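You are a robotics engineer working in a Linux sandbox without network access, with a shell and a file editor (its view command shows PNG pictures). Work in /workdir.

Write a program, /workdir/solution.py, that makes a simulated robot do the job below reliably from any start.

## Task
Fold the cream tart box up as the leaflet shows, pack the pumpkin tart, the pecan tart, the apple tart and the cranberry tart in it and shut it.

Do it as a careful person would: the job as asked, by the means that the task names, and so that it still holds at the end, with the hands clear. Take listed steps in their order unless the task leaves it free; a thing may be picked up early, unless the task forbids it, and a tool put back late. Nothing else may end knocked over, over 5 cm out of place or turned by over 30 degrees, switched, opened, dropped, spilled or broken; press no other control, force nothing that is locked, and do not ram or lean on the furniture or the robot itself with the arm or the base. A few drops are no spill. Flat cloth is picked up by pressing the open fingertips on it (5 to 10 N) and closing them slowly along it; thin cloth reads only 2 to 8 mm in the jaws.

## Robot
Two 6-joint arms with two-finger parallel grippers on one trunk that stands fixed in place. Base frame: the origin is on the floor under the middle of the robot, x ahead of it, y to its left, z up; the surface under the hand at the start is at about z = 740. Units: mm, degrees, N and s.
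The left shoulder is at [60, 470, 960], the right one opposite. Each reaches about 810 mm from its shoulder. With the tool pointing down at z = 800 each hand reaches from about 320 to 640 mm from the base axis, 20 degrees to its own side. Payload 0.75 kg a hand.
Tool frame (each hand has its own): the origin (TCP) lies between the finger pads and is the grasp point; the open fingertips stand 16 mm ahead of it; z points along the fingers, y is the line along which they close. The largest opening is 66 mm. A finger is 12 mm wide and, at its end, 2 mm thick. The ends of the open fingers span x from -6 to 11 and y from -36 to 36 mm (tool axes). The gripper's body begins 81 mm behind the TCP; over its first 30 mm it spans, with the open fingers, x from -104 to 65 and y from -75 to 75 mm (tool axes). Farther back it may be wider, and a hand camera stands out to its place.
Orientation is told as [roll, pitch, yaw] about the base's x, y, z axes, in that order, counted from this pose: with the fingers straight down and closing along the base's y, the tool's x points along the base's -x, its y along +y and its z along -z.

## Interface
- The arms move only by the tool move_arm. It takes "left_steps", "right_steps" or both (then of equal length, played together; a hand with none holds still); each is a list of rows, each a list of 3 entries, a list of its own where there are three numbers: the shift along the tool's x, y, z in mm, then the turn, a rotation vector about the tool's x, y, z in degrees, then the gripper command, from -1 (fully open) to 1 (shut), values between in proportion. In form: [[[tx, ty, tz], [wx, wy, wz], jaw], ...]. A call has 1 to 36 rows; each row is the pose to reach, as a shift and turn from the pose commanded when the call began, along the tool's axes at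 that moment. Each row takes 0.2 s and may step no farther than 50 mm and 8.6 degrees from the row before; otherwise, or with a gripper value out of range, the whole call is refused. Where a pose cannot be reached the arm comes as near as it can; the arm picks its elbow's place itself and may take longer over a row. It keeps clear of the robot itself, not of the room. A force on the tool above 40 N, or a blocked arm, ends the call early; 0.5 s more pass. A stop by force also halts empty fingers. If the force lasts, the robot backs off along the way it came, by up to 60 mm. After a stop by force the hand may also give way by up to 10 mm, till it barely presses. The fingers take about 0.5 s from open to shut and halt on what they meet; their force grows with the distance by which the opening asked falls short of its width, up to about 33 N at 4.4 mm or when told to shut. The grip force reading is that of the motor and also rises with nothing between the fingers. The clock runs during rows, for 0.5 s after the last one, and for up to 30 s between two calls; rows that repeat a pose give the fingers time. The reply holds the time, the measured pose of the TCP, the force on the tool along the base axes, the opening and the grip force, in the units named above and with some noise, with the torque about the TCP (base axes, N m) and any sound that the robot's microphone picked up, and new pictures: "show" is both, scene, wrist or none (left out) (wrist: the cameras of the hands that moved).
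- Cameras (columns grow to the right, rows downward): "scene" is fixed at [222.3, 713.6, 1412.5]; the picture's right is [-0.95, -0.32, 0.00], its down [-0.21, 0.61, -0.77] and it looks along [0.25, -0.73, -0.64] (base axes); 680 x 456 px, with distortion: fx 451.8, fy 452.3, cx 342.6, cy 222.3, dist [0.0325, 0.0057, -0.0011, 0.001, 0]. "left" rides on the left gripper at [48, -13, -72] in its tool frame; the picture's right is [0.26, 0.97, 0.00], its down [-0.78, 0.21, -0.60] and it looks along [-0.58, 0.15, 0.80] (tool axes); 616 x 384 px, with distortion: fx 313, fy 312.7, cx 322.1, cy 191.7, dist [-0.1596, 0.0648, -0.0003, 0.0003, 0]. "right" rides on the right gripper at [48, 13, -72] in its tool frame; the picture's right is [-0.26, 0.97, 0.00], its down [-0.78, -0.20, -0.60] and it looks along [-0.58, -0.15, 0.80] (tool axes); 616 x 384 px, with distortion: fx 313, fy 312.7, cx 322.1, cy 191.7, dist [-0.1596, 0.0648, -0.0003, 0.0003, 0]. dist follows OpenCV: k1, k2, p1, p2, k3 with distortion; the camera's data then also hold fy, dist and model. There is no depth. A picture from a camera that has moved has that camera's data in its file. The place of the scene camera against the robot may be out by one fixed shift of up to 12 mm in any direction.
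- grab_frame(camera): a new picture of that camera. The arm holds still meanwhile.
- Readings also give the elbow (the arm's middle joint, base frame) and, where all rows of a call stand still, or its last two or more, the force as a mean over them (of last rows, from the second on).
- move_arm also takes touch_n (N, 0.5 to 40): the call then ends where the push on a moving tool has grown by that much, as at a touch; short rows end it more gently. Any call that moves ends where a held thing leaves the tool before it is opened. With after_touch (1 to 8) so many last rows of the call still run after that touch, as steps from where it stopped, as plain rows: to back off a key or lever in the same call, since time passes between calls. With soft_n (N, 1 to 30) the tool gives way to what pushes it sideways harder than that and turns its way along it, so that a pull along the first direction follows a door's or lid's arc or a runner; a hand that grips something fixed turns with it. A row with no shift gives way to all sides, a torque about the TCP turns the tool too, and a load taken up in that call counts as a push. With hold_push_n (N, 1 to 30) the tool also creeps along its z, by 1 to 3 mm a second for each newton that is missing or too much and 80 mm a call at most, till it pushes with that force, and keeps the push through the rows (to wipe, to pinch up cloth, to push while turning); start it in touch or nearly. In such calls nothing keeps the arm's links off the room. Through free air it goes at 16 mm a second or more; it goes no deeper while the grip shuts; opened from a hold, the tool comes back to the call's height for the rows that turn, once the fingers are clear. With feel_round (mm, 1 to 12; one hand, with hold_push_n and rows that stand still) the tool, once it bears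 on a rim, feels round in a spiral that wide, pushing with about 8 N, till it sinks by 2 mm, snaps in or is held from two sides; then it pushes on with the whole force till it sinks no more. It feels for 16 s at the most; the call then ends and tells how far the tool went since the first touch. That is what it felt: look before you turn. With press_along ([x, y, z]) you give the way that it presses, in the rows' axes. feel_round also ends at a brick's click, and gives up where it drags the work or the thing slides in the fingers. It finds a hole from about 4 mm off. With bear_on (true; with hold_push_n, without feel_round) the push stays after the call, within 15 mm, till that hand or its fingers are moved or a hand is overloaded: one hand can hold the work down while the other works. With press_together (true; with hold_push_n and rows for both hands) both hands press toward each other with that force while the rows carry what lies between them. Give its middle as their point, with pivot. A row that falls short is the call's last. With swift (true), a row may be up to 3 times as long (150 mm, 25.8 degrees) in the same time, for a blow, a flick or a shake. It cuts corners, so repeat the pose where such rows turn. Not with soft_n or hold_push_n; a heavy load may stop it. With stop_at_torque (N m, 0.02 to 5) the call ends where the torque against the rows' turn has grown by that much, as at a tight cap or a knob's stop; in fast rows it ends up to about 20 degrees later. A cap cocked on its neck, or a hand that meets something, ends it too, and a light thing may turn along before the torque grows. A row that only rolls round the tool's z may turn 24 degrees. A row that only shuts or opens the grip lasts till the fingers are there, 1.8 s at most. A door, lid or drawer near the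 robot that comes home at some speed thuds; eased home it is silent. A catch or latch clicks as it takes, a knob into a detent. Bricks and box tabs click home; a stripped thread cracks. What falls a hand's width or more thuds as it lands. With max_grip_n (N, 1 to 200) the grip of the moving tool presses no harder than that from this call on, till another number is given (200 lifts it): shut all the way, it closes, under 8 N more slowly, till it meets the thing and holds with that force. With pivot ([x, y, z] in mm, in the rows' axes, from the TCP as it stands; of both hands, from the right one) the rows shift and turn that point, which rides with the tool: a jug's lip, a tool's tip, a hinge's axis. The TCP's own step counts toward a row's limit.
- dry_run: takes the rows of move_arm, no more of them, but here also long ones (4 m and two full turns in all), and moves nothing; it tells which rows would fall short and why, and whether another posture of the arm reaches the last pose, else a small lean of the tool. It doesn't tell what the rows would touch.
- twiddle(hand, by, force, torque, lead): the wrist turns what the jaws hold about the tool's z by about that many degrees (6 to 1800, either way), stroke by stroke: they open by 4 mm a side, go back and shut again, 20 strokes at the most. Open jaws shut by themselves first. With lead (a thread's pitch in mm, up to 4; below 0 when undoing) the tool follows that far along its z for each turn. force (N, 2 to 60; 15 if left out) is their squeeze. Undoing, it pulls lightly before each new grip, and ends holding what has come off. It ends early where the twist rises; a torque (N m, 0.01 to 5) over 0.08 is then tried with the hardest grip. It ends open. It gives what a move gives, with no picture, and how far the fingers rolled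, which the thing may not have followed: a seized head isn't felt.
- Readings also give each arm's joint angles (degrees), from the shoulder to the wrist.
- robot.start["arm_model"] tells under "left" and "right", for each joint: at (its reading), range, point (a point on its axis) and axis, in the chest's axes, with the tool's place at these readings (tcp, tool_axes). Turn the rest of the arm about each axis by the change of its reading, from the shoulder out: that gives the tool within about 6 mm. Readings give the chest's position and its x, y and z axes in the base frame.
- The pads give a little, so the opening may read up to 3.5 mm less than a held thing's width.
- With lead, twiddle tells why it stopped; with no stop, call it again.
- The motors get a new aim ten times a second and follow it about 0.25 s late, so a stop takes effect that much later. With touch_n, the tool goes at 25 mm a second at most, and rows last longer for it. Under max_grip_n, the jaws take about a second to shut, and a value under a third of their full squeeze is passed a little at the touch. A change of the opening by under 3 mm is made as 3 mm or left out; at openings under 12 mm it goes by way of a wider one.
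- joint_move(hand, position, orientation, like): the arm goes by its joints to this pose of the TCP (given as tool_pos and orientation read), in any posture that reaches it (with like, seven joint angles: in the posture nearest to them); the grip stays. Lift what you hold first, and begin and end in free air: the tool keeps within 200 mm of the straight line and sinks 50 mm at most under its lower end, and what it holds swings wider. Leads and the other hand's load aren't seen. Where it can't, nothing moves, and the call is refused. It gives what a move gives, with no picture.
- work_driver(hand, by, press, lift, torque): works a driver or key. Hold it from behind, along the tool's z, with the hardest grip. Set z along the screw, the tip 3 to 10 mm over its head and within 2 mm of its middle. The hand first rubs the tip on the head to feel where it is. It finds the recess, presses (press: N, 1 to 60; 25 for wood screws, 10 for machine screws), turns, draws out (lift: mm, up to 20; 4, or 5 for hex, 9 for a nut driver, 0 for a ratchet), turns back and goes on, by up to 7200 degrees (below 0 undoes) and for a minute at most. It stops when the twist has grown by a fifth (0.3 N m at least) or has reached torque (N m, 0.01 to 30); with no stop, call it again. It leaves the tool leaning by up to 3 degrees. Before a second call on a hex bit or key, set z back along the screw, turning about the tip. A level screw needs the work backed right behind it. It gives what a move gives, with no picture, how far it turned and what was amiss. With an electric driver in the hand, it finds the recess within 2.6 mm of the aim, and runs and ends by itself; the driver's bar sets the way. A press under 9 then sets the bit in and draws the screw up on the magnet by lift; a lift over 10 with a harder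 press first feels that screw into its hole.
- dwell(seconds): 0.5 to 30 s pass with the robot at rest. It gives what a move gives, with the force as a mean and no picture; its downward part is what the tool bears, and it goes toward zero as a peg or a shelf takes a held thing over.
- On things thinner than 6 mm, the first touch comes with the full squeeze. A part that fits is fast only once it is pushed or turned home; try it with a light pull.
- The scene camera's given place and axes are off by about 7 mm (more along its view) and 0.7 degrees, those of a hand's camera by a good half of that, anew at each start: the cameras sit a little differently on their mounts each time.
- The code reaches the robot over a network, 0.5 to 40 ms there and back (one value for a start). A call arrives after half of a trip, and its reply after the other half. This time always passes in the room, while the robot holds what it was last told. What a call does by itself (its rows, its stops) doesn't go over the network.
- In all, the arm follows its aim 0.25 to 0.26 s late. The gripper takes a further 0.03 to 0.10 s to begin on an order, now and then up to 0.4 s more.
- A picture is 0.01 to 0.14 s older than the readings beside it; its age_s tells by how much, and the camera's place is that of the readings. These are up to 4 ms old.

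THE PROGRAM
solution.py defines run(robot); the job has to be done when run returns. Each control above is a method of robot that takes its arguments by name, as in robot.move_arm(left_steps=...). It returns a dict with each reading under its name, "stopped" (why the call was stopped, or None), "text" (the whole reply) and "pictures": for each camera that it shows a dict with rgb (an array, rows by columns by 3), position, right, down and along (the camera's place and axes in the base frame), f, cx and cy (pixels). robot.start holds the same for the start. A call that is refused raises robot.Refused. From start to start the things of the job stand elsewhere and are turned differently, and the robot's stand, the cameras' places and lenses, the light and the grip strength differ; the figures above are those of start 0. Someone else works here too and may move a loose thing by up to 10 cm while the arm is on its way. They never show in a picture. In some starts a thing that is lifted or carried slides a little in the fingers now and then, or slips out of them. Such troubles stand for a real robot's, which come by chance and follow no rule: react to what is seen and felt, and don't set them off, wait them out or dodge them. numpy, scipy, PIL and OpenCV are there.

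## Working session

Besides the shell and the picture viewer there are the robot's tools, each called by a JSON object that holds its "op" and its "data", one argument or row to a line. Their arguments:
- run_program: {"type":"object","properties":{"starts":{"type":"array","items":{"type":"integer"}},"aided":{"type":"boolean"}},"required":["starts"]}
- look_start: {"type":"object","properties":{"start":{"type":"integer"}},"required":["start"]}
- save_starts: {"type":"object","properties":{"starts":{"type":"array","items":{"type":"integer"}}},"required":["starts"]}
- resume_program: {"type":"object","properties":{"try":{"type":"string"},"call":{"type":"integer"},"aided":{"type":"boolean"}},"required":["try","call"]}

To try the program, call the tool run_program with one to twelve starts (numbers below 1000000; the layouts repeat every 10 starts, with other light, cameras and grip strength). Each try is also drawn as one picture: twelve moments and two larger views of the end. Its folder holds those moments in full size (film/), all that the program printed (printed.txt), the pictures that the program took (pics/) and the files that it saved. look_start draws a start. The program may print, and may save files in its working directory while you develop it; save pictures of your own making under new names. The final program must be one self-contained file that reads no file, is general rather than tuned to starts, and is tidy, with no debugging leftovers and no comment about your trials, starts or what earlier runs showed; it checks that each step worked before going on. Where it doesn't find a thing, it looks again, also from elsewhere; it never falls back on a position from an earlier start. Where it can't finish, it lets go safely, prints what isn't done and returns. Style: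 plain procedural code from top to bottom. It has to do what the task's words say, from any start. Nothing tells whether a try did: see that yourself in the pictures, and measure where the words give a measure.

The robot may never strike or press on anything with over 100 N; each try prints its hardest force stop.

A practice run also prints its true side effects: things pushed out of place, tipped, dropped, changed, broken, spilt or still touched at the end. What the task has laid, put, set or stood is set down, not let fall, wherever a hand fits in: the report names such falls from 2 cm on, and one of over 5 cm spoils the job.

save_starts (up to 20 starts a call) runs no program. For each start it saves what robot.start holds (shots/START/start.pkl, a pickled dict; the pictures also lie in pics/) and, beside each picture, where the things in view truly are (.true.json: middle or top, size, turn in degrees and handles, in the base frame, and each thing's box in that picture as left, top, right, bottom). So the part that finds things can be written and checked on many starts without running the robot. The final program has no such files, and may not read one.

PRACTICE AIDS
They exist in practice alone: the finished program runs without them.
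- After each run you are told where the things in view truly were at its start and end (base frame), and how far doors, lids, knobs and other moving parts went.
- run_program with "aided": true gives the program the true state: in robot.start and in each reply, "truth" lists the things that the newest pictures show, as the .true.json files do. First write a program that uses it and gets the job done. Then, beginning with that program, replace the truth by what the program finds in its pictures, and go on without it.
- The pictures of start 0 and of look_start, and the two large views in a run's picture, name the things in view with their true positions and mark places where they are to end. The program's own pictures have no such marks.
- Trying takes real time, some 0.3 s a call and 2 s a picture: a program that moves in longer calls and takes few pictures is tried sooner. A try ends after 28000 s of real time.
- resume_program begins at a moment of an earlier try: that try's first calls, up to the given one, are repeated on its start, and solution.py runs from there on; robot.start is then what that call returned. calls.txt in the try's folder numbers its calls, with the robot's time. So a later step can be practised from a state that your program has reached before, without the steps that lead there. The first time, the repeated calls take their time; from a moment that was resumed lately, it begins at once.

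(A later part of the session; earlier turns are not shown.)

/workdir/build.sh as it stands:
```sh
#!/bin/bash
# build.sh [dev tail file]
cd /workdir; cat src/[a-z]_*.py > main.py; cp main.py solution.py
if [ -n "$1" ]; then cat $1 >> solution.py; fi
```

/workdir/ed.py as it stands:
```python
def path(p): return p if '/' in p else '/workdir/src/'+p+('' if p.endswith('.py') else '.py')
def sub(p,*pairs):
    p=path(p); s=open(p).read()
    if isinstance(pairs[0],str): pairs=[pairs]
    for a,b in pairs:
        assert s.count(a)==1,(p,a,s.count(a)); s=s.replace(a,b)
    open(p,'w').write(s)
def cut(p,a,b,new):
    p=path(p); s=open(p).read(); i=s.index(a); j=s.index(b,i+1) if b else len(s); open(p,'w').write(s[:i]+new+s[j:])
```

```bash
cd /workdir && python - <<'E'
from ed import sub
sub('z_run',("""    except (Trouble, robot.Refused) as trouble:
        print(f'Giving up""","""    except (Trouble, robot.Refused, ValueError) as trouble:
        print(f'Giving up"""))
E
awk 'length>150{print FILENAME": "FNR}' src/*.py; ./build.sh && python -c "import solution" && grep -c "dev\b" solution.py; cp -r src v/src_097
```

```text
src/g_pack.py: 204
src/j_steps.py: 44
0
```

{"op": "run_program", "data": {
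  "starts": [1000,1001,1002,1003,1004,1005,1006,1007,1008,1009,1016,1018],
  "aided": false
}}

```text
start 1000: the program ran to its end; ended at 1642 s after 972 calls; force stops 0; side effects: none; picture: runs/097_start1000/film.png
truly, at the start (base frame, mm): cream tart box middle [425.0, 19.0, 741.0], turned 13.0 degrees; pumpkin tart middle [360.0, -273.0, 762.0], turned -77.0 degrees; cream tart box inside top [424.0, 21.0, 743.0], turned 13.0 degrees; pecan tart middle [379.0, -356.0, 762.0], turned -37.0 degrees; apple tart middle [454.0, -252.0, 762.0], turned 3.0 degrees; cranberry tart middle [472.0, -335.0, 762.0], turned 43.0 degrees; cream tart box left side middle [321.0, -5.0, 741.0], turned to 0.0 degrees (shut 90.0, open 0.0); cream tart box left front ear middle [345.0, -110.0, 741.0], turned to -0.0 degrees (shut 90.0, open 0.0); cream tart box left back ear middle [296.0, 99.0, 741.0], turned to 0.0 degrees (shut 90.0, open 0.0); cream tart box front wall middle [449.0, -85.0, 741.0], turned to -0.0 degrees (shut 90.0, open 0.0); cream tart box back wall middle [400.0, 124.0, 741.0], turned to -0.0 degrees (shut 90.0, open 0.0); cream tart box wall top middle [456.0, -113.0, 741.0], turned to -0.0 degrees (shut 90.0, open 0.0); cream tart box inner wall middle [463.0, -141.0, 741.0], turned to -0.0 degrees (shut 90.0, open 0.0); cream tart box right side middle [529.0, 44.0, 741.0], turned to -0.0 degrees (shut 90.0, open 0.0); serving board middle [416.0, -304.0, 746.0], turned -77.0 degrees; cream tart box left lid wing middle [282.0, 204.0, 741.0], turned to 0.0 degrees (shut 90.0, open 0.0)
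truly, at the end (base frame, mm): cream tart box middle [370.0, -51.0, 742.0], turned -5.0 degrees; serving board middle [416.0, -304.0, 746.0], turned -77.0 degrees; cream tart box wall top middle [363.0, -129.0, 792.0], turned to 94.9 degrees (shut 90.0, open 0.0); cream tart box front wall middle [363.0, -133.0, 767.0], turned to 89.5 degrees (shut 90.0, open 0.0); cream tart box lid flap middle [364.0, -121.0, 773.0], turned to 87.6 degrees (shut 90.0, open 0.0); cream tart box inner wall middle [363.0, -125.0, 767.0], turned to 84.2 degrees (shut 90.0, open 0.0); cream tart box lid middle [371.0, -44.0, 793.0], turned to 92.0 degrees (shut 90.0, open 0.0); cream tart box left lid wing middle [295.0, -41.0, 773.0], turned to 92.5 degrees (shut 90.0, open 0.0); cream tart box left side middle [289.0, -44.0, 767.0], turned to 89.8 degrees (shut 90.0, open 0.0); cream tart box left back ear middle [324.0, 32.0, 767.0], turned to 90.0 degrees (shut 90.0, open 0.0); cream tart box right side middle [451.0, -58.0, 767.0], turned to 89.8 degrees (shut 90.0, open 0.0); cream tart box back wall middle [378.0, 31.0, 767.0], turned to 87.5 degrees (shut 90.0, open 0.0)
truly, parts that move: cream tart box left side turns from 90 (shut) to 0 (open) degrees: 0 at the start, 0 to 157.8 on the way, 89.8 at the end; cream tart box left front ear turns from 90 (shut) to 0 (open) degrees: -0 at the start, -68.4 to 155.3 on the way, 89.6 at the end; cream tart box left back ear turns from 90 (shut) to 0 (open) degrees: 0 at the start, -68.3 to 159.2 on the way, 90 at the end; cream tart box front wall turns from 90 (shut) to 0 (open) degrees: -0 at the start, -0.1 to 90.5 on the way, 89.5 at the end; cream tart box back wall turns from 90 (shut) to 0 (open) degrees: -0 at the start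, -0.5 to 90.6 on the way, 87.5 at the end; cream tart box wall top turns from 90 (shut) to 0 (open) degrees: -0 at the start, -0 to 127.8 on the way, 94.9 at the end; cream tart box inner wall turns from 90 (shut) to 0 (open) degrees: -0 at the start, -0 to 110.2 on the way, 84.2 at the end; cream tart box right side turns from 90 (shut) to 0 (open) degrees: -0 at the start, -0 to 158.9 on the way, 89.8 at the end
The box is folded, packed and shut.

start 1001: the program ran to its end; ended at 1800 s after 1072 calls; force stops 1, the hardest at 41 N; side effects: none; picture: runs/097_start1001/film.png
truly, at the start (base frame, mm): cream tart box middle [472.0, 46.0, 741.0], turned -2.0 degrees; pumpkin tart middle [427.0, -244.0, 762.0], turned -94.0 degrees; cream tart box inside top [472.0, 47.0, 743.0], turned -2.0 degrees; pecan tart middle [422.0, -330.0, 762.0], turned -54.0 degrees; apple tart middle [523.0, -250.0, 762.0], turned -14.0 degrees; cranberry tart middle [518.0, -336.0, 762.0], turned 26.0 degrees; serving board middle [472.0, -290.0, 746.0], turned -94.0 degrees; cream tart box left front ear middle [361.0, -58.0, 741.0], turned to -0.0 degrees (shut 90.0, open 0.0); cream tart box left side middle [364.0, 50.0, 741.0], turned to -0.0 degrees (shut 90.0, open 0.0); cream tart box left back ear middle [369.0, 156.0, 741.0], turned to 0.0 degrees (shut 90.0, open 0.0); cream tart box front wall middle [467.0, -62.0, 741.0], turned to -0.0 degrees (shut 90.0, open 0.0); cream tart box wall top middle [466.0, -90.0, 741.0], turned to -0.0 degrees (shut 90.0, open 0.0); cream tart box inner wall middle [465.0, -119.0, 741.0], turned to -0.0 degrees (shut 90.0, open 0.0); cream tart box back wall middle [476.0, 153.0, 741.0], turned to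 -0.0 degrees (shut 90.0, open 0.0); cream tart box left lid wing middle [383.0, 262.0, 741.0], turned to 0.0 degrees (shut 90.0, open 0.0); cream tart box right front ear middle [574.0, -66.0, 741.0], turned to -0.0 degrees (shut 90.0, open 0.0)
truly, at the end (base frame, mm): serving board middle [472.0, -290.0, 746.0], turned -94.0 degrees; cream tart box wall top middle [352.0, -100.0, 792.0], turned to 95.1 degrees (shut 90.0, open 0.0); cream tart box front wall middle [351.0, -103.0, 767.0], turned to 89.5 degrees (shut 90.0, open 0.0); cream tart box inner wall middle [354.0, -96.0, 767.0], turned to 84.1 degrees (shut 90.0, open 0.0); cream tart box lid flap middle [355.0, -92.0, 769.0], turned to 86.6 degrees (shut 90.0, open 0.0); cream tart box back wall middle [401.0, 54.0, 767.0], turned to 87.6 degrees (shut 90.0, open 0.0); cream tart box lid middle [378.0, -19.0, 791.0], turned to 93.2 degrees (shut 90.0, open 0.0); cream tart box right lid wing middle [450.0, -44.0, 772.0], turned to 92.4 degrees (shut 90.0, open 0.0); cream tart box right side middle [454.0, -50.0, 767.0], turned to 90.4 degrees (shut 90.0, open 0.0); cream tart box left lid wing middle [304.0, 2.0, 772.0], turned to 90.4 degrees (shut 90.0, open 0.0); cream tart box left side middle [299.0, -1.0, 767.0], turned to 91.2 degrees (shut 90.0, open 0.0)
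truly, parts that move: cream tart box left front ear turns from 90 (shut) to 0 (open) degrees: -0 at the start, -73.5 to 160.9 on the way, 89.6 at the end; cream tart box left side turns from 90 (shut) to 0 (open) degrees: -0 at the start, -0 to 159.3 on the way, 91.2 at the end; cream tart box left back ear turns from 90 (shut) to 0 (open) degrees: 0 at the start, -73.4 to 159.8 on the way, 90.4 at the end; cream tart box front wall turns from 90 (shut) to 0 (open) degrees: -0 at the start, -0.1 to 90.5 on the way, 89.5 at the end; cream tart box wall top turns from 90 (shut) to 0 (open) degrees: -0 at the start, -1.1 to 137.3 on the way, 95.1 at the end; cream tart box inner wall turns from 90 (shut) to 0 (open) degrees: -0 at the start, -0 to 109.9 on the way, 84.1 at the end; cream tart box back wall turns from 90 (shut) to 0 (open) degrees: -0 at the start, -0.1 to 90.5 on the way, 87.6 at the end; cream tart box left lid wing turns from 90 (shut) to 0 (open) degrees: 0 at the start, 0 to 154 on the way, 90.4 at the end
Trying to roll the inner wall in and lock it: the right arm did not get through: stopped in row 2 (right hand): the force on the tool passed its limit at 41 N (the readings are from after the stop); the commanded pose is now the measured one.
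The box is folded, packed and shut.

start 1002: the program ran to its end; ended at 1762 s after 1055 calls; force stops 0; side effects: none; picture: runs/097_start1002/film.png
truly, at the start (base frame, mm): cream tart box middle [482.0, 13.0, 741.0], turned 14.0 degrees; pumpkin tart middle [403.0, -270.0, 762.0], turned -68.0 degrees; cream tart box inside top [482.0, 15.0, 743.0], turned 14.0 degrees; pecan tart middle [436.0, -350.0, 762.0], turned -28.0 degrees; apple tart middle [492.0, -234.0, 762.0], turned 12.0 degrees; cranberry tart middle [524.0, -313.0, 762.0], turned 52.0 degrees; cream tart box left back ear middle [352.0, 90.0, 741.0], turned to 0.0 degrees (shut 90.0, open 0.0); cream tart box left side middle [379.0, -14.0, 741.0], turned to -0.0 degrees (shut 90.0, open 0.0); serving board middle [464.0, -292.0, 746.0], turned -68.0 degrees; cream tart box back wall middle [456.0, 117.0, 741.0], turned to -0.0 degrees (shut 90.0, open 0.0); cream tart box left lid wing middle [336.0, 195.0, 741.0], turned to 0.0 degrees (shut 90.0, open 0.0); cream tart box lid middle [430.0, 216.0, 741.0], turned to 0.0 degrees (shut 90.0, open 0.0); cream tart box left front ear middle [405.0, -118.0, 741.0], turned to -0.0 degrees (shut 90.0, open 0.0); cream tart box front wall middle [509.0, -91.0, 741.0], turned to -0.0 degrees (shut 90.0, open 0.0); cream tart box right back ear middle [559.0, 143.0, 741.0], turned to 0.0 degrees (shut 90.0, open 0.0); cream tart box right side middle [586.0, 40.0, 741.0], turned to -0.0 degrees (shut 90.0, open 0.0)
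truly, at the end (base frame, mm): cream tart box middle [377.0, -44.0, 741.0], turned -5.0 degrees; serving board middle [464.0, -292.0, 746.0], turned -68.0 degrees; cream tart box wall top middle [370.0, -123.0, 792.0], turned to 94.8 degrees (shut 90.0, open 0.0); cream tart box front wall middle [370.0, -126.0, 767.0], turned to 89.5 degrees (shut 90.0, open 0.0); cream tart box lid flap middle [371.0, -114.0, 773.0], turned to 87.6 degrees (shut 90.0, open 0.0); cream tart box inner wall middle [371.0, -119.0, 767.0], turned to 84.4 degrees (shut 90.0, open 0.0); cream tart box lid middle [378.0, -37.0, 793.0], turned to 92.0 degrees (shut 90.0, open 0.0); cream tart box left lid wing middle [301.0, -34.0, 773.0], turned to 90.0 degrees (shut 90.0, open 0.0); cream tart box left side middle [297.0, -37.0, 767.0], turned to 90.7 degrees (shut 90.0, open 0.0); cream tart box right side middle [458.0, -52.0, 767.0], turned to 91.4 degrees (shut 90.0, open 0.0); cream tart box left back ear middle [332.0, 38.0, 767.0], turned to 90.2 degrees (shut 90.0, open 0.0); cream tart box back wall middle [385.0, 38.0, 767.0], turned to 87.5 degrees (shut 90.0, open 0.0)
truly, parts that move: cream tart box left back ear turns from 90 (shut) to 0 (open) degrees: 0 at the start, -68.6 to 161.1 on the way, 90.2 at the end; cream tart box left side turns from 90 (shut) to 0 (open) degrees: -0 at the start, -0 to 157.8 on the way, 90.7 at the end; cream tart box back wall turns from 90 (shut) to 0 (open) degrees: -0 at the start, -0.4 to 90.5 on the way, 87.5 at the end; cream tart box left lid wing turns from 90 (shut) to 0 (open) degrees: 0 at the start, 0 to 153.1 on the way, 90 at the end; cream tart box lid turns from 90 (shut) to 0 (open) degrees: 0 at the start, -0.1 to 92.1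 on the way, 92 at the end; cream tart box left front ear turns from 90 (shut) to 0 (open) degrees: -0 at the start, -68.6 to 156.9 on the way, 89.6 at the end; cream tart box front wall turns from 90 (shut) to 0 (open) degrees: -0 at the start, -1.5 to 90.5 on the way, 89.5 at the end; cream tart box right back ear turns from 90 (shut) to 0 (open) degrees: 0 at the start, -73.7 to 158.3 on the way, 90.3 at the end
Trying to stand the left side upright: the right arm did not get through: out of reach.
Backing off: the right arm did not get through: out of reach.
Trying to stand the left side upright: the right arm did not get through: out of reach.
Backing off: the right arm did not get through: out of reach.
Trying to pack the apple tart: the apple tart is not where it was.
The box is folded, packed and shut.

start 1003: the program ran to its end; ended at 1583 s after 916 calls; force stops 0; side effects: none; picture: runs/097_start1003/film.png
truly, at the start (base frame, mm): cream tart box middle [424.0, 103.0, 741.0], turned 24.0 degrees; pumpkin tart middle [367.0, -231.0, 762.0], turned -102.0 degrees; cream tart box inside top [423.0, 105.0, 743.0], turned 24.0 degrees; pecan tart middle [349.0, -315.0, 762.0], turned -62.0 degrees; apple tart middle [461.0, -252.0, 762.0], turned -22.0 degrees; cranberry tart middle [442.0, -336.0, 762.0], turned 18.0 degrees; serving board middle [405.0, -283.0, 746.0], turned -102.0 degrees; cream tart box left side middle [326.0, 59.0, 741.0], turned to -0.0 degrees (shut 90.0, open 0.0); cream tart box left back ear middle [282.0, 156.0, 741.0], turned to 0.0 degrees (shut 90.0, open 0.0); cream tart box left front ear middle [371.0, -39.0, 741.0], turned to -0.0 degrees (shut 90.0, open 0.0); cream tart box back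 wall middle [379.0, 201.0, 741.0], turned to -0.0 degrees (shut 90.0, open 0.0); cream tart box front wall middle [468.0, 5.0, 741.0], turned to -0.0 degrees (shut 90.0, open 0.0); cream tart box wall top middle [480.0, -21.0, 741.0], turned to -0.0 degrees (shut 90.0, open 0.0); cream tart box inner wall middle [492.0, -47.0, 741.0], turned to -0.0 degrees (shut 90.0, open 0.0); cream tart box right side middle [521.0, 147.0, 741.0], turned to -0.0 degrees (shut 90.0, open 0.0); cream tart box left lid wing middle [248.0, 256.0, 741.0], turned to 0.0 degrees (shut 90.0, open 0.0)
truly, at the end (base frame, mm): cream tart box middle [358.0, -57.0, 741.0], turned -7.0 degrees; serving board middle [405.0, -283.0, 746.0], turned -102.0 degrees; cream tart box wall top middle [349.0, -135.0, 792.0], turned to 94.8 degrees (shut 90.0, open 0.0); cream tart box front wall middle [349.0, -138.0, 767.0], turned to 89.5 degrees (shut 90.0, open 0.0); cream tart box inner wall middle [350.0, -131.0, 767.0], turned to 84.7 degrees (shut 90.0, open 0.0); cream tart box lid flap middle [350.0, -127.0, 768.0], turned to 85.7 degrees (shut 90.0, open 0.0); cream tart box lid middle [359.0, -50.0, 791.0], turned to 93.6 degrees (shut 90.0, open 0.0); cream tart box left side middle [278.0, -48.0, 767.0], turned to 91.0 degrees (shut 90.0, open 0.0); cream tart box right lid wing middle [435.0, -61.0, 771.0], turned to 90.7 degrees (shut 90.0, open 0.0); cream tart box right side middle [439.0, -66.0, 767.0], turned to 91.4 degrees (shut 90.0, open 0.0); cream tart box back wall middle [368.0, 25.0, 767.0], turned to 87.6 degrees (shut 90.0, open 0.0)
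truly, parts that move: cream tart box left side turns from 90 (shut) to 0 (open) degrees: -0 at the start, -0 to 158.1 on the way, 91 at the end; cream tart box left back ear turns from 90 (shut) to 0 (open) degrees: 0 at the start, -69.5 to 158.4 on the way, 89.5 at the end; cream tart box left front ear turns from 90 (shut) to 0 (open) degrees: -0 at the start, -69.5 to 155.8 on the way, 89.6 at the end; cream tart box back wall turns from 90 (shut) to 0 (open) degrees: -0 at the start, -0.5 to 90.5 on the way, 87.6 at the end; cream tart box front wall turns from 90 (shut) to 0 (open) degrees: -0 at the start, -0.1 to 90.5 on the way, 89.5 at the end; cream tart box wall top turns from 90 (shut) to 0 (open) degrees: -0 at the start, -0 to 133.9 on the way, 94.8 at the end; cream tart box inner wall turns from 90 (shut) to 0 (open) degrees: -0 at the start, -0.1 to 109.8 on the way, 84.7 at the end; cream tart box right side turns from 90 (shut) to 0 (open) degrees: -0 at the start, -0 to 159.4 on the way, 91.4 at the end
The box is folded, packed and shut.

start 1004: the program ran to its end; ended at 1679 s after 1003 calls; force stops 0; side effects: none; picture: runs/097_start1004/film.png
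truly, at the start (base frame, mm): cream tart box middle [465.0, 39.0, 741.0], turned 0.0 degrees; pumpkin tart middle [364.0, -298.0, 762.0], turned -77.0 degrees; cream tart box inside top [465.0, 40.0, 743.0], turned 0.0 degrees; pecan tart middle [382.0, -382.0, 762.0], turned -37.0 degrees; apple tart middle [457.0, -277.0, 762.0], turned 3.0 degrees; cranberry tart middle [476.0, -361.0, 762.0], turned 43.0 degrees; serving board middle [420.0, -329.0, 746.0], turned -77.0 degrees; cream tart box left side middle [357.0, 40.0, 741.0], turned to -0.0 degrees (shut 90.0, open 0.0); cream tart box left front ear middle [357.0, -68.0, 741.0], turned to -0.0 degrees (shut 90.0, open 0.0); cream tart box left back ear middle [358.0, 146.0, 741.0], turned to 0.0 degrees (shut 90.0, open 0.0); cream tart box inner wall middle [463.0, -126.0, 741.0], turned to -0.0 degrees (shut 90.0, open 0.0); cream tart box front wall middle [464.0, -69.0, 741.0], turned to -0.0 degrees (shut 90.0, open 0.0); cream tart box wall top middle [463.0, -97.0, 741.0], turned to -0.0 degrees (shut 90.0, open 0.0); cream tart box back wall middle [465.0, 146.0, 741.0], turned to -0.0 degrees (shut 90.0, open 0.0); cream tart box left lid wing middle [370.0, 252.0, 741.0], turned to 0.0 degrees (shut 90.0, open 0.0); cream tart box right side middle [572.0, 38.0, 741.0], turned to -0.0 degrees (shut 90.0, open 0.0)
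truly, at the end (base frame, mm): serving board middle [420.0, -329.0, 746.0], turned -77.0 degrees; cream tart box wall top middle [389.0, -130.0, 792.0], turned to 94.9 degrees (shut 90.0, open 0.0); cream tart box front wall middle [389.0, -133.0, 767.0], turned to 89.5 degrees (shut 90.0, open 0.0); cream tart box inner wall middle [388.0, -126.0, 767.0], turned to 84.3 degrees (shut 90.0, open 0.0); cream tart box lid flap middle [388.0, -122.0, 770.0], turned to 86.8 degrees (shut 90.0, open 0.0); cream tart box lid middle [378.0, -45.0, 792.0], turned to 92.9 degrees (shut 90.0, open 0.0); cream tart box left lid wing middle [303.0, -57.0, 772.0], turned to 92.5 degrees (shut 90.0, open 0.0); cream tart box left side middle [299.0, -62.0, 767.0], turned to 91.2 degrees (shut 90.0, open 0.0); cream tart box back wall middle [369.0, 30.0, 767.0], turned to 87.5 degrees (shut 90.0, open 0.0); cream tart box right lid wing middle [454.0, -39.0, 772.0], turned to 92.4 degrees (shut 90.0, open 0.0); cream tart box right side middle [460.0, -42.0, 767.0], turned to 90.3 degrees (shut 90.0, open 0.0)
truly, parts that move: cream tart box left side turns from 90 (shut) to 0 (open) degrees: -0 at the start, -0 to 158.7 on the way, 91.2 at the end; cream tart box left front ear turns from 90 (shut) to 0 (open) degrees: -0 at the start, -71.6 to 159 on the way, 89.6 at the end; cream tart box left back ear turns from 90 (shut) to 0 (open) degrees: 0 at the start, -71.6 to 160.6 on the way, 89.5 at the end; cream tart box inner wall turns from 90 (shut) to 0 (open) degrees: -0 at the start, -0 to 101.6 on the way, 84.3 at the end; cream tart box front wall turns from 90 (shut) to 0 (open) degrees: -0 at the start, -0.2 to 90.5 on the way, 89.5 at the end; cream tart box wall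 top turns from 90 (shut) to 0 (open) degrees: -0 at the start, -0 to 128.7 on the way, 94.9 at the end; cream tart box back wall turns from 90 (shut) to 0 (open) degrees: -0 at the start, -0.5 to 90.5 on the way, 87.5 at the end; cream tart box left lid wing turns from 90 (shut) to 0 (open) degrees: 0 at the start, 0 to 157 on the way, 92.5 at the end
Trying to pack the pumpkin tart: the pumpkin tart is not where it was.
The box is folded, packed and shut.

start 1005: the program ran to its end; ended at 1955 s after 1222 calls; force stops 1, the hardest at 40 N; side effects: none; picture: runs/097_start1005/film.png
truly, at the start (base frame, mm): cream tart box middle [314.0, 139.0, 741.0], turned 15.0 degrees; pumpkin tart middle [510.0, -91.0, 762.0], turned -43.0 degrees; pecan tart middle [573.0, -149.0, 762.0], turned -3.0 degrees; apple tart middle [575.0, -20.0, 762.0], turned 37.0 degrees; cranberry tart middle [638.0, -78.0, 762.0], turned 77.0 degrees; cream tart box right side middle [417.0, 167.0, 741.0], turned to -0.0 degrees (shut 90.0, open 0.0); cream tart box right back ear middle [389.0, 270.0, 741.0], turned to 0.0 degrees (shut 90.0, open 0.0); cream tart box right front ear middle [446.0, 64.0, 741.0], turned to -0.0 degrees (shut 90.0, open 0.0); cream tart box back wall middle [286.0, 242.0, 741.0], turned to -0.0 degrees (shut 90.0, open 0.0); cream tart box front wall middle [342.0, 35.0, 741.0], turned to -0.0 degrees (shut 90.0, open 0.0); cream tart box wall top middle [350.0, 8.0, 741.0], turned to -0.0 degrees (shut 90.0, open 0.0); cream tart box inner wall middle [358.0, -20.0, 741.0], turned to 0.0 degrees (shut 90.0, open 0.0); cream tart box left side middle [211.0, 110.0, 741.0], turned to -0.0 degrees (shut 90.0, open 0.0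); cream tart box left back ear middle [183.0, 213.0, 741.0], turned to 0.0 degrees (shut 90.0, open 0.0); cream tart box left front ear middle [239.0, 7.0, 741.0], turned to -0.0 degrees (shut 90.0, open 0.0); cream tart box right lid wing middle [351.0, 369.0, 741.0], turned to 0.0 degrees (shut 90.0, open 0.0)
truly, at the end (base frame, mm): cream tart box middle [376.0, 17.0, 741.0], turned 17.0 degrees; pumpkin tart middle [354.0, -21.0, 753.0], turned -103.0 degrees; cream tart box inside top [375.0, 19.0, 743.0], turned 17.0 degrees; pecan tart middle [409.0, -3.0, 753.0], turned -5.0 degrees; apple tart middle [333.0, 39.0, 753.0], turned 97.0 degrees; cranberry tart middle [395.0, 55.0, 753.0], turned 94.0 degrees; box leaflet middle [606.0, 403.0, 873.0], turned -57.0 degrees; cream tart box right back ear middle [403.0, 108.0, 767.0], turned to 89.8 degrees (shut 90.0, open 0.0); cream tart box back wall middle [351.0, 96.0, 767.0], turned to 87.5 degrees (shut 90.0, open 0.0); cream tart box left back ear middle [302.0, 76.0, 767.0], turned to 90.3 degrees (shut 90.0, open 0.0); cream tart box wall top middle [399.0, -57.0, 793.0], turned to 90.1 degrees (shut 90.0, open 0.0); cream tart box front wall middle [400.0, -61.0, 767.0], turned to 89.4 degrees (shut 90.0, open 0.0); cream tart box lid flap middle [397.0, -50.0, 773.0], turned to 87.7 degrees (shut 90.0, open 0.0); cream tart box lid middle [373.0, 24.0, 793.0], turned to 92.0 degrees (shut 90.0, open 0.0); cream tart box inner wall middle [398.0, -54.0, 767.0], turned to 89.1 degrees (shut 90.0, open 0.0); cream tart box right lid wing middle [447.0, 44.0, 774.0], turned to 92.6 degrees (shut 90.0, open 0.0)
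truly, parts that move: cream tart box right side turns from 90 (shut) to 0 (open) degrees: -0 at the start, -0 to 159.3 on the way, 89.6 at the end; cream tart box right back ear turns from 90 (shut) to 0 (open) degrees: 0 at the start, -73.3 to 159.6 on the way, 89.8 at the end; cream tart box right front ear turns from 90 (shut) to 0 (open) degrees: -0 at the start, -73.3 to 149.3 on the way, 89.6 at the end; cream tart box back wall turns from 90 (shut) to 0 (open) degrees: -0 at the start, -0.7 to 90.5 on the way, 87.5 at the end; cream tart box front wall turns from 90 (shut) to 0 (open) degrees: -0 at the start, -0.1 to 90.6 on the way, 89.4 at the end; cream tart box wall top turns from 90 (shut) to 0 (open) degrees: -0 at the start, -0 to 109.3 on the way, 90.1 at the end; cream tart box inner wall turns from 90 (shut) to 0 (open) degrees: 0 at the start, -0.1 to 127.6 on the way, 89.1 at the end; cream tart box left side turns from 90 (shut) to 0 (open) degrees: -0 at the start, -0 to 158.3 on the way, 90.8 at the end
The box is folded, packed and shut.

start 1006: the program did not end by itself; ended at 77 s after 69 calls; force stops 0; side effects: none; picture: runs/097_start1006/film.png
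truly, at the start (base frame, mm): cream tart box middle [419.0, 138.0, 741.0], turned 62.0 degrees; pumpkin tart middle [526.0, -133.0, 762.0], turned -38.0 degrees; cream tart box inside top [418.0, 139.0, 743.0], turned 62.0 degrees; pecan tart middle [594.0, -185.0, 762.0], turned 2.0 degrees; apple tart middle [585.0, -57.0, 762.0], turned 42.0 degrees; cranberry tart middle [653.0, -109.0, 762.0], turned 82.0 degrees; cream tart box back wall middle [325.0, 188.0, 741.0], turned to -0.0 degrees (shut 90.0, open 0.0); cream tart box left back ear middle [275.0, 94.0, 741.0], turned to 0.0 degrees (shut 90.0, open 0.0); cream tart box left side middle [369.0, 43.0, 741.0], turned to -0.0 degrees (shut 90.0, open 0.0); cream tart box lid middle [234.0, 236.0, 741.0], turned to 0.0 degrees (shut 90.0, open 0.0); cream tart box left lid wing middle [186.0, 152.0, 741.0], turned to 0.0 degrees (shut 90.0, open 0.0); cream tart box right back ear middle [375.0, 283.0, 741.0], turned to 0.0 degrees (shut 90.0, open 0.0); cream tart box right side middle [470.0, 233.0, 741.0], turned to -0.0 degrees (shut 90.0, open 0.0); cream tart box left front ear middle [464.0, -7.0, 741.0], turned to -0.0 degrees (shut 90.0, open 0.0); cream tart box right lid wing middle [277.0, 323.0, 741.0], turned to 0.0 degrees (shut 90.0, open 0.0); cream tart box front wall middle [514.0, 88.0, 741.0], turned to -0.0 degrees (shut 90.0, open 0.0)
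truly, at the end (base frame, mm): cream tart box middle [419.0, 138.0, 741.0], turned 62.0 degrees; pumpkin tart middle [526.0, -133.0, 762.0], turned -38.0 degrees; cream tart box inside top [418.0, 139.0, 743.0], turned 62.0 degrees; pecan tart middle [594.0, -185.0, 762.0], turned 2.0 degrees; apple tart middle [585.0, -57.0, 762.0], turned 42.0 degrees; cranberry tart middle [653.0, -109.0, 762.0], turned 82.0 degrees; cream tart box front wall middle [514.0, 88.0, 741.0], turned to -0.0 degrees (shut 90.0, open 0.0); cream tart box left side middle [369.0, 43.0, 741.0], turned to -0.0 degrees (shut 90.0, open 0.0); cream tart box left front ear middle [464.0, -7.0, 741.0], turned to -0.0 degrees (shut 90.0, open 0.0); cream tart box wall top middle [539.0, 74.0, 741.0], turned to -0.0 degrees (shut 90.0, open 0.0); cream tart box inner wall middle [565.0, 61.0, 741.0], turned to -0.0 degrees (shut 90.0, open 0.0); cream tart box right side middle [470.0, 233.0, 741.0], turned to -0.0 degrees (shut 90.0, open 0.0); cream tart box back wall middle [325.0, 188.0, 741.0], turned to -0.0 degrees (shut 90.0, open 0.0); cream tart box right front ear middle [564.0, 182.0, 741.0], turned to -0.0 degrees (shut 90.0, open 0.0); cream tart box left back ear middle [275.0, 94.0, 741.0], turned to 0.0 degrees (shut 90.0, open 0.0); cream tart box right back ear middle [375.0, 283.0, 741.0], turned to 0.0 degrees (shut 90.0, open 0.0)
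truly, parts that move: cream tart box back wall turns from 90 (shut) to 0 (open) degrees: -0 at the start, -0 to -0 on the way, -0 at the end; cream tart box left back ear turns from 90 (shut) to 0 (open) degrees: 0 at the start, 0 to 0 on the way, 0 at the end; cream tart box left side turns from 90 (shut) to 0 (open) degrees: -0 at the start, -0 to -0 on the way, -0 at the end; cream tart box lid turns from 90 (shut) to 0 (open) degrees: 0 at the start, 0 to 0 on the way, 0 at the end; cream tart box left lid wing turns from 90 (shut) to 0 (open) degrees: 0 at the start, 0 to 0 on the way, 0 at the end; cream tart box right back ear turns from 90 (shut) to 0 (open) degrees: 0 at the start, 0 to 0 on the way, 0 at the end; cream tart box right side turns from 90 (shut) to 0 (open) degrees: -0 at the start, -0 to -0 on the way, -0 at the end; cream tart box left front ear turns from 90 (shut) to 0 (open) degrees: -0 at the start, -0 to -0 on the way, -0 at the end

start 1007: the program ran to its end; ended at 1711 s after 1000 calls; force stops 0; side effects: none; picture: runs/097_start1007/film.png
truly, at the start (base frame, mm): cream tart box middle [403.0, 24.0, 741.0], turned -10.0 degrees; pumpkin tart middle [439.0, -222.0, 762.0], turned -102.0 degrees; cream tart box inside top [404.0, 25.0, 743.0], turned -10.0 degrees; pecan tart middle [421.0, -306.0, 762.0], turned -62.0 degrees; apple tart middle [533.0, -242.0, 762.0], turned -22.0 degrees; cranberry tart middle [515.0, -326.0, 762.0], turned 18.0 degrees; cream tart box left side middle [298.0, 42.0, 741.0], turned to -0.0 degrees (shut 90.0, open 0.0); serving board middle [477.0, -274.0, 746.0], turned -102.0 degrees; cream tart box left back ear middle [316.0, 147.0, 741.0], turned to 0.0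 degrees (shut 90.0, open 0.0); cream tart box back wall middle [421.0, 130.0, 741.0], turned to -0.0 degrees (shut 90.0, open 0.0); cream tart box left front ear middle [280.0, -64.0, 741.0], turned to -0.0 degrees (shut 90.0, open 0.0); cream tart box front wall middle [385.0, -82.0, 741.0], turned to -0.0 degrees (shut 90.0, open 0.0); cream tart box wall top middle [380.0, -110.0, 741.0], turned to -0.0 degrees (shut 90.0, open 0.0); cream tart box right side middle [509.0, 6.0, 741.0], turned to -0.0 degrees (shut 90.0, open 0.0); cream tart box inner wall middle [376.0, -139.0, 741.0], turned to -0.0 degrees (shut 90.0, open 0.0); cream tart box right back ear middle [527.0, 111.0, 741.0], turned to 0.0 degrees (shut 90.0, open 0.0)
truly, at the end (base frame, mm): cream tart box middle [358.0, -50.0, 742.0], turned -6.0 degrees; cream tart box wall top middle [350.0, -129.0, 792.0], turned to 95.0 degrees (shut 90.0, open 0.0); serving board middle [477.0, -274.0, 746.0], turned -102.0 degrees; cream tart box front wall middle [349.0, -132.0, 767.0], turned to 89.5 degrees (shut 90.0, open 0.0); cream tart box lid flap middle [350.0, -120.0, 771.0], turned to 87.0 degrees (shut 90.0, open 0.0); cream tart box inner wall middle [350.0, -125.0, 767.0], turned to 84.2 degrees (shut 90.0, open 0.0); cream tart box lid middle [359.0, -43.0, 792.0], turned to 92.7 degrees (shut 90.0, open 0.0); cream tart box left lid wing middle [282.0, -38.0, 772.0], turned to 90.5 degrees (shut 90.0, open 0.0); cream tart box right side middle [438.0, -59.0, 767.0], turned to 91.4 degrees (shut 90.0, open 0.0); cream tart box left side middle [278.0, -42.0, 767.0], turned to 91.4 degrees (shut 90.0, open 0.0); cream tart box left back ear middle [314.0, 33.0, 766.0], turned to 90.6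 degrees (shut 90.0, open 0.0); cream tart box back wall middle [367.0, 32.0, 767.0], turned to 87.6 degrees (shut 90.0, open 0.0)
truly, parts that move: cream tart box left side turns from 90 (shut) to 0 (open) degrees: -0 at the start, -0 to 158.7 on the way, 91.4 at the end; cream tart box left back ear turns from 90 (shut) to 0 (open) degrees: 0 at the start, -71.3 to 160.1 on the way, 90.6 at the end; cream tart box back wall turns from 90 (shut) to 0 (open) degrees: -0 at the start, -0.3 to 90.5 on the way, 87.6 at the end; cream tart box left front ear turns from 90 (shut) to 0 (open) degrees: -0 at the start, -71.3 to 157.8 on the way, 89.6 at the end; cream tart box front wall turns from 90 (shut) to 0 (open) degrees: -0 at the start, -0.7 to 90.5 on the way, 89.5 at the end; cream tart box wall top turns from 90 (shut) to 0 (open) degrees: -0 at the start, -1.8 to 128.3 on the way, 95 at the end; cream tart box right side turns from 90 (shut) to 0 (open) degrees: -0 at the start, -0 to 159.3 on the way, 91.4 at the end; cream tart box inner wall turns from 90 (shut) to 0 (open) degrees: -0 at the start, -0 to 110.1 on the way, 84.2 at the end
Trying to pack the pumpkin tart: the pumpkin tart is not where it was.
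The box is folded, packed and shut.

start 1008: the program ran to its end; ended at 2626 s after 1596 calls; force stops 1, the hardest at 40 N; side effects: none; picture: runs/097_start1008/film.png
truly, at the start (base frame, mm): cream tart box middle [424.0, 155.0, 741.0], turned 68.0 degrees; pumpkin tart middle [530.0, -94.0, 762.0], turned -49.0 degrees; cream tart box inside top [422.0, 155.0, 743.0], turned 68.0 degrees; pecan tart middle [587.0, -159.0, 762.0], turned -9.0 degrees; apple tart middle [602.0, -31.0, 762.0], turned 31.0 degrees; cranberry tart middle [659.0, -95.0, 762.0], turned 71.0 degrees; cream tart box left back ear middle [284.0, 97.0, 741.0], turned to 0.0 degrees (shut 90.0, open 0.0); cream tart box left side middle [383.0, 56.0, 741.0], turned to -0.0 degrees (shut 90.0, open 0.0); cream tart box back wall middle [324.0, 196.0, 741.0], turned to -0.0 degrees (shut 90.0, open 0.0); cream tart box left lid wing middle [190.0, 147.0, 741.0], turned to 0.0 degrees (shut 90.0, open 0.0); cream tart box lid middle [230.0, 235.0, 741.0], turned to 0.0 degrees (shut 90.0, open 0.0); cream tart box left front ear middle [482.0, 15.0, 741.0], turned to -0.0 degrees (shut 90.0, open 0.0); cream tart box right back ear middle [366.0, 294.0, 741.0], turned to 0.0 degrees (shut 90.0, open 0.0); cream tart box front wall middle [523.0, 114.0, 741.0], turned to -0.0 degrees (shut 90.0, open 0.0); cream tart box right side middle [465.0, 254.0, 741.0], turned to -0.0 degrees (shut 90.0, open 0.0); cream tart box wall top middle [549.0, 102.0, 741.0], turned to -0.0 degrees (shut 90.0, open 0.0)
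truly, at the end (base frame, mm): cream tart box middle [371.0, 41.0, 742.0], turned 6.0 degrees; pumpkin tart middle [340.0, 13.0, 753.0], turned -29.0 degrees; cream tart box inside top [371.0, 43.0, 743.0], turned 6.0 degrees; pecan tart middle [403.0, 19.0, 753.0], turned -11.0 degrees; apple tart middle [332.0, 69.0, 753.0], turned 81.0 degrees; cranberry tart middle [396.0, 75.0, 753.0], turned 130.0 degrees; cream tart box back wall middle [362.0, 123.0, 767.0], turned to 87.7 degrees (shut 90.0, open 0.0); cream tart box left back ear middle [310.0, 113.0, 767.0], turned to 90.3 degrees (shut 90.0, open 0.0); cream tart box right back ear middle [416.0, 125.0, 767.0], turned to 90.3 degrees (shut 90.0, open 0.0); box leaflet middle [626.0, 359.0, 873.0], turned -55.0 degrees; cream tart box lid middle [371.0, 48.0, 791.0], turned to 93.7 degrees (shut 90.0, open 0.0); cream tart box wall top middle [380.0, -37.0, 792.0], turned to 95.0 degrees (shut 90.0, open 0.0); cream tart box left lid wing middle [295.0, 37.0, 771.0], turned to 92.7 degrees (shut 90.0, open 0.0); cream tart box front wall middle [380.0, -40.0, 767.0], turned to 89.5 degrees (shut 90.0, open 0.0); cream tart box right lid wing middle [447.0, 54.0, 771.0], turned to 92.6 degrees (shut 90.0, open 0.0); cream tart box left side middle [290.0, 32.0, 767.0], turned to 89.8 degrees (shut 90.0, open 0.0)
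truly, parts that move: cream tart box left back ear turns from 90 (shut) to 0 (open) degrees: 0 at the start, -65.8 to 162.1 on the way, 90.3 at the end; cream tart box left side turns from 90 (shut) to 0 (open) degrees: -0 at the start, -0 to 157 on the way, 89.8 at the end; cream tart box back wall turns from 90 (shut) to 0 (open) degrees: -0 at the start, -0.5 to 90.6 on the way, 87.7 at the end; cream tart box left lid wing turns from 90 (shut) to 0 (open) degrees: 0 at the start, 0 to 157.4 on the way, 92.7 at the end; cream tart box lid turns from 90 (shut) to 0 (open) degrees: 0 at the start, -0.6 to 93.7 on the way, 93.7 at the end; cream tart box left front ear turns from 90 (shut) to 0 (open) degrees: -0 at the start, -65.8 to 155.4 on the way, 89.6 at the end; cream tart box right back ear turns from 90 (shut) to 0 (open) degrees: 0 at the start, -74.4 to 161 on the way, 90.3 at the end; cream tart box front wall turns from 90 (shut) to 0 (open) degrees: -0 at the start, -0.1 to 90.5 on the way, 89.5 at the end
Trying to lift the inner wall: the left arm did not get through: stopped in row 12 (left hand): the force on the tool passed its limit at 40 N (the readings are from after the stop); the commanded pose is now the measured one.
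Trying to pack the pumpkin tart: the pumpkin tart is not where it was.
The box is folded, packed and shut.

start 1009: the program ran to its end; ended at 1574 s after 949 calls; force stops 0; side effects: none; picture: runs/097_start1009/film.png
truly, at the start (base frame, mm): cream tart box middle [448.0, 55.0, 741.0], turned 19.0 degrees; pumpkin tart middle [365.0, -245.0, 762.0], turned -96.0 degrees; cream tart box inside top [447.0, 57.0, 743.0], turned 19.0 degrees; pecan tart middle [356.0, -330.0, 762.0], turned -56.0 degrees; apple tart middle [460.0, -255.0, 762.0], turned -16.0 degrees; cranberry tart middle [451.0, -340.0, 762.0], turned 24.0 degrees; cream tart box left side middle [347.0, 20.0, 741.0], turned to -0.0 degrees (shut 90.0, open 0.0); cream tart box left front ear middle [383.0, -82.0, 741.0], turned to -0.0 degrees (shut 90.0, open 0.0); cream tart box left back ear middle [311.0, 121.0, 741.0], turned to 0.0 degrees (shut 90.0, open 0.0); cream tart box front wall middle [483.0, -46.0, 741.0], turned to -0.0 degrees (shut 90.0, open 0.0); serving board middle [408.0, -292.0, 746.0], turned -96.0 degrees; cream tart box back wall middle [412.0, 157.0, 741.0], turned to -0.0 degrees (shut 90.0, open 0.0); cream tart box wall top middle [493.0, -73.0, 741.0], turned to -0.0 degrees (shut 90.0, open 0.0); cream tart box left lid wing middle [286.0, 224.0, 741.0], turned to 0.0 degrees (shut 90.0, open 0.0); cream tart box inner wall middle [502.0, -100.0, 741.0], turned to -0.0 degrees (shut 90.0, open 0.0); cream tart box lid middle [378.0, 253.0, 741.0], turned to 0.0 degrees (shut 90.0, open 0.0)
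truly, at the end (base frame, mm): serving board middle [408.0, -292.0, 746.0], turned -96.0 degrees; cream tart box wall top middle [388.0, -132.0, 792.0], turned to 94.9 degrees (shut 90.0, open 0.0); cream tart box front wall middle [389.0, -136.0, 767.0], turned to 89.5 degrees (shut 90.0, open 0.0); cream tart box inner wall middle [388.0, -129.0, 767.0], turned to 84.3 degrees (shut 90.0, open 0.0); cream tart box lid flap middle [387.0, -124.0, 769.0], turned to 86.3 degrees (shut 90.0, open 0.0); cream tart box lid middle [378.0, -47.0, 791.0], turned to 93.5 degrees (shut 90.0, open 0.0); cream tart box left side middle [299.0, -64.0, 767.0], turned to 91.3 degrees (shut 90.0, open 0.0); cream tart box left lid wing middle [303.0, -59.0, 771.0], turned to 92.7 degrees (shut 90.0, open 0.0); cream tart box back wall middle [370.0, 28.0, 767.0], turned to 87.6 degrees (shut 90.0, open 0.0); cream tart box right side middle [460.0, -45.0, 767.0], turned to 90.2 degrees (shut 90.0, open 0.0)
truly, parts that move: cream tart box left side turns from 90 (shut) to 0 (open) degrees: -0 at the start, -0 to 159.4 on the way, 91.3 at the end; cream tart box left front ear turns from 90 (shut) to 0 (open) degrees: -0 at the start, -73.8 to 155.9 on the way, 89.6 at the end; cream tart box left back ear turns from 90 (shut) to 0 (open) degrees: 0 at the start, -73.7 to 158.8 on the way, 89.5 at the end; cream tart box front wall turns from 90 (shut) to 0 (open) degrees: -0 at the start, -0.1 to 90.5 on the way, 89.5 at the end; cream tart box back wall turns from 90 (shut) to 0 (open) degrees: -0 at the start, -1.6 to 90.5 on the way, 87.6 at the end; cream tart box wall top turns from 90 (shut) to 0 (open) degrees: -0 at the start, -0 to 113.7 on the way, 94.9 at the end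; cream tart box left lid wing turns from 90 (shut) to 0 (open) degrees: 0 at the start, 0 to 157.3 on the way, 92.7 at the end; cream tart box inner wall turns from 90 (shut) to 0 (open) degrees: -0 at the start, -0.2 to 109.5 on the way, 84.3 at the end
Trying to pack the cranberry tart: the cranberry tart is not where it was.
The box is folded, packed and shut.

start 1016: the program ran to its end; ended at 1659 s after 993 calls; force stops 1, the hardest at 40 N; side effects: none; picture: runs/097_start1016/film.png
truly, at the start (base frame, mm): cream tart box middle [419.0, 138.0, 741.0], turned 62.0 degrees; pumpkin tart middle [526.0, -133.0, 762.0], turned -38.0 degrees; cream tart box inside top [418.0, 139.0, 743.0], turned 62.0 degrees; pecan tart middle [594.0, -185.0, 762.0], turned 2.0 degrees; apple tart middle [585.0, -57.0, 762.0], turned 42.0 degrees; cranberry tart middle [653.0, -109.0, 762.0], turned 82.0 degrees; cream tart box left front ear middle [464.0, -7.0, 741.0], turned to -0.0 degrees (shut 90.0, open 0.0); cream tart box left back ear middle [275.0, 94.0, 741.0], turned to 0.0 degrees (shut 90.0, open 0.0); serving board middle [590.0, -121.0, 746.0], turned -38.0 degrees; cream tart box left side middle [369.0, 43.0, 741.0], turned to -0.0 degrees (shut 90.0, open 0.0); cream tart box left lid wing middle [186.0, 152.0, 741.0], turned to 0.0 degrees (shut 90.0, open 0.0); cream tart box back wall middle [324.0, 188.0, 741.0], turned to -0.0 degrees (shut 90.0, open 0.0); cream tart box lid middle [234.0, 236.0, 741.0], turned to 0.0 degrees (shut 90.0, open 0.0); cream tart box front wall middle [514.0, 88.0, 741.0], turned to -0.0 degrees (shut 90.0, open 0.0); cream tart box wall top middle [539.0, 74.0, 741.0], turned to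 -0.0 degrees (shut 90.0, open 0.0); cream tart box right back ear middle [375.0, 283.0, 741.0], turned to 0.0 degrees (shut 90.0, open 0.0)
truly, at the end (base frame, mm): cream tart box middle [322.0, 46.0, 742.0], turned -5.0 degrees; cream tart box back wall middle [329.0, 128.0, 767.0], turned to 87.5 degrees (shut 90.0, open 0.0); box leaflet middle [606.0, 454.0, 873.0], turned -49.0 degrees; cream tart box lid middle [323.0, 53.0, 794.0], turned to 91.7 degrees (shut 90.0, open 0.0); cream tart box wall top middle [315.0, -33.0, 792.0], turned to 95.0 degrees (shut 90.0, open 0.0); cream tart box left lid wing middle [246.0, 56.0, 774.0], turned to 90.4 degrees (shut 90.0, open 0.0); cream tart box left side middle [242.0, 53.0, 767.0], turned to 91.2 degrees (shut 90.0, open 0.0); cream tart box right lid wing middle [399.0, 43.0, 774.0], turned to 90.9 degrees (shut 90.0, open 0.0); cream tart box front wall middle [315.0, -36.0, 767.0], turned to 89.5 degrees (shut 90.0, open 0.0); cream tart box lid flap middle [316.0, -24.0, 774.0], turned to 87.9 degrees (shut 90.0, open 0.0); cream tart box inner wall middle [316.0, -29.0, 767.0], turned to 84.2 degrees (shut 90.0, open 0.0); cream tart box right side middle [403.0, 39.0, 767.0], turned to 89.9 degrees (shut 90.0, open 0.0); cream tart box left front ear middle [264.0, -28.0, 766.0], turned to 89.6 degrees (shut 90.0, open 0.0); serving board middle [590.0, -121.0, 746.0], turned -38.0 degrees
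truly, parts that move: cream tart box left front ear turns from 90 (shut) to 0 (open) degrees: -0 at the start, -70.6 to 155.9 on the way, 89.6 at the end; cream tart box left back ear turns from 90 (shut) to 0 (open) degrees: 0 at the start, -70.5 to 157.9 on the way, 90 at the end; cream tart box left side turns from 90 (shut) to 0 (open) degrees: -0 at the start, -0 to 158.4 on the way, 91.2 at the end; cream tart box left lid wing turns from 90 (shut) to 0 (open) degrees: 0 at the start, 0 to 153.7 on the way, 90.4 at the end; cream tart box back wall turns from 90 (shut) to 0 (open) degrees: -0 at the start, -0.6 to 90.6 on the way, 87.5 at the end; cream tart box lid turns from 90 (shut) to 0 (open) degrees: 0 at the start, -0.2 to 92 on the way, 91.7 at the end; cream tart box front wall turns from 90 (shut) to 0 (open) degrees: -0 at the start, -0.1 to 90.5 on the way, 89.5 at the end; cream tart box wall top turns from 90 (shut) to 0 (open) degrees: -0 at the start, -0 to 134.2 on the way, 95 at the end
The box is folded, packed and shut.

start 1018: the program ran to its end; ended at 1848 s after 1122 calls; force stops 1, the hardest at 40 N; side effects: none; picture: runs/097_start1018/film.png
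truly, at the start (base frame, mm): cream tart box middle [424.0, 154.0, 741.0], turned 67.0 degrees; pumpkin tart middle [530.0, -94.0, 762.0], turned -49.0 degrees; cream tart box inside top [422.0, 155.0, 743.0], turned 67.0 degrees; pecan tart middle [587.0, -159.0, 762.0], turned -9.0 degrees; apple tart middle [602.0, -31.0, 762.0], turned 31.0 degrees; cranberry tart middle [659.0, -95.0, 762.0], turned 71.0 degrees; cream tart box left back ear middle [284.0, 96.0, 741.0], turned to 0.0 degrees (shut 90.0, open 0.0); cream tart box left side middle [383.0, 55.0, 741.0], turned to -0.0 degrees (shut 90.0, open 0.0); cream tart box back wall middle [325.0, 195.0, 741.0], turned to -0.0 degrees (shut 90.0, open 0.0); cream tart box left lid wing middle [190.0, 147.0, 741.0], turned to 0.0 degrees (shut 90.0, open 0.0); cream tart box lid middle [230.0, 235.0, 741.0], turned to 0.0 degrees (shut 90.0, open 0.0); cream tart box left front ear middle [482.0, 14.0, 741.0], turned to -0.0 degrees (shut 90.0, open 0.0); cream tart box front wall middle [523.0, 113.0, 741.0], turned to -0.0 degrees (shut 90.0, open 0.0); cream tart box right back ear middle [366.0, 294.0, 741.0], turned to 0.0 degrees (shut 90.0, open 0.0); cream tart box right side middle [465.0, 253.0, 741.0], turned to -0.0 degrees (shut 90.0, open 0.0); cream tart box wall top middle [549.0, 102.0, 741.0], turned to -0.0 degrees (shut 90.0, open 0.0)
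truly, at the end (base frame, mm): cream tart box middle [374.0, 42.0, 742.0], turned 4.0 degrees; pumpkin tart middle [351.0, 14.0, 753.0], turned -49.0 degrees; cream tart box inside top [374.0, 43.0, 743.0], turned 4.0 degrees; pecan tart middle [406.0, 16.0, 753.0], turned -9.0 degrees; apple tart middle [336.0, 76.0, 753.0], turned 69.0 degrees; cranberry tart middle [401.0, 73.0, 753.0], turned 124.0 degrees; cream tart box back wall middle [369.0, 124.0, 767.0], turned to 87.6 degrees (shut 90.0, open 0.0); cream tart box left back ear middle [316.0, 116.0, 767.0], turned to 90.4 degrees (shut 90.0, open 0.0); cream tart box right back ear middle [422.0, 123.0, 767.0], turned to 90.1 degrees (shut 90.0, open 0.0); box leaflet middle [626.0, 359.0, 873.0], turned -55.0 degrees; cream tart box lid middle [374.0, 49.0, 792.0], turned to 93.0 degrees (shut 90.0, open 0.0); cream tart box wall top middle [380.0, -37.0, 792.0], turned to 95.0 degrees (shut 90.0, open 0.0); cream tart box left lid wing middle [298.0, 41.0, 772.0], turned to 92.5 degrees (shut 90.0, open 0.0); cream tart box front wall middle [380.0, -40.0, 767.0], turned to 89.5 degrees (shut 90.0, open 0.0); cream tart box left side middle [293.0, 36.0, 767.0], turned to 90.4 degrees (shut 90.0, open 0.0); cream tart box right lid wing middle [450.0, 51.0, 772.0], turned to 92.9 degrees (shut 90.0, open 0.0)
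truly, parts that move: cream tart box left back ear turns from 90 (shut) to 0 (open) degrees: 0 at the start, -68.5 to 160.8 on the way, 90.4 at the end; cream tart box left side turns from 90 (shut) to 0 (open) degrees: -0 at the start, -0 to 157.8 on the way, 90.4 at the end; cream tart box back wall turns from 90 (shut) to 0 (open) degrees: -0 at the start, -0.4 to 90.5 on the way, 87.6 at the end; cream tart box left lid wing turns from 90 (shut) to 0 (open) degrees: 0 at the start, 0 to 157.1 on the way, 92.5 at the end; cream tart box lid turns from 90 (shut) to 0 (open) degrees: 0 at the start, -0.6 to 93 on the way, 93 at the end; cream tart box left front ear turns from 90 (shut) to 0 (open) degrees: -0 at the start, -68.6 to 154.6 on the way, 89.6 at the end; cream tart box front wall turns from 90 (shut) to 0 (open) degrees: -0 at the start, -0.1 to 90.5 on the way, 89.5 at the end; cream tart box right back ear turns from 90 (shut) to 0 (open) degrees: 0 at the start, -75 to 159.2 on the way, 90.1 at the end
Trying to lift the right side: the left arm did not get through: stopped in row 13 (left hand): the force on the tool passed its limit at 40 N (the readings are from after the stop); the commanded pose is now the measured one.
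The box is folded, packed and shut.
```

```bash
cd /workdir; ls runs/097_start1006 runs/097_start1006/pics | head -50 | tr '\n' ' '; echo; cat runs/097_start1006/printed.txt | tail -30; tail -8 runs/097_start1006/calls.txt | cut -c1-260
```

```text
runs/097_start1006: calls.txt film film.png pics printed.txt solution.py  runs/097_start1006/pics: 000_left.json 000_left.png 000_right.json 000_right.png 000_scene.json 000_scene.png 004_left.json 004_left.png 008_left.json 008_left.png 011_right.json 011_right.png 015_right.json 015_right.png 016_scene.json 016_scene.png 020_left.json 020_left.png 023_left.json 023_left.png 027_left.json 027_left.png 030_left.json 030_left.png 034_left.json 034_left.png 037_left.json 037_left.png 041_left.json 041_left.png 044_left.json 044_left.png 048_left.json 048_left.png 053_right.json 053_right.png 057_right.json 057_right.png 060_right.json 060_right.png 064_right.json 
62 71.5 s dwell
63 71.6 s grab_frame
64 73.7 s joint_move
65 74.7 s dwell
66 74.7 s grab_frame
67 76.1 s joint_move
68 77.2 s dwell
69 77.2 s grab_frame
```

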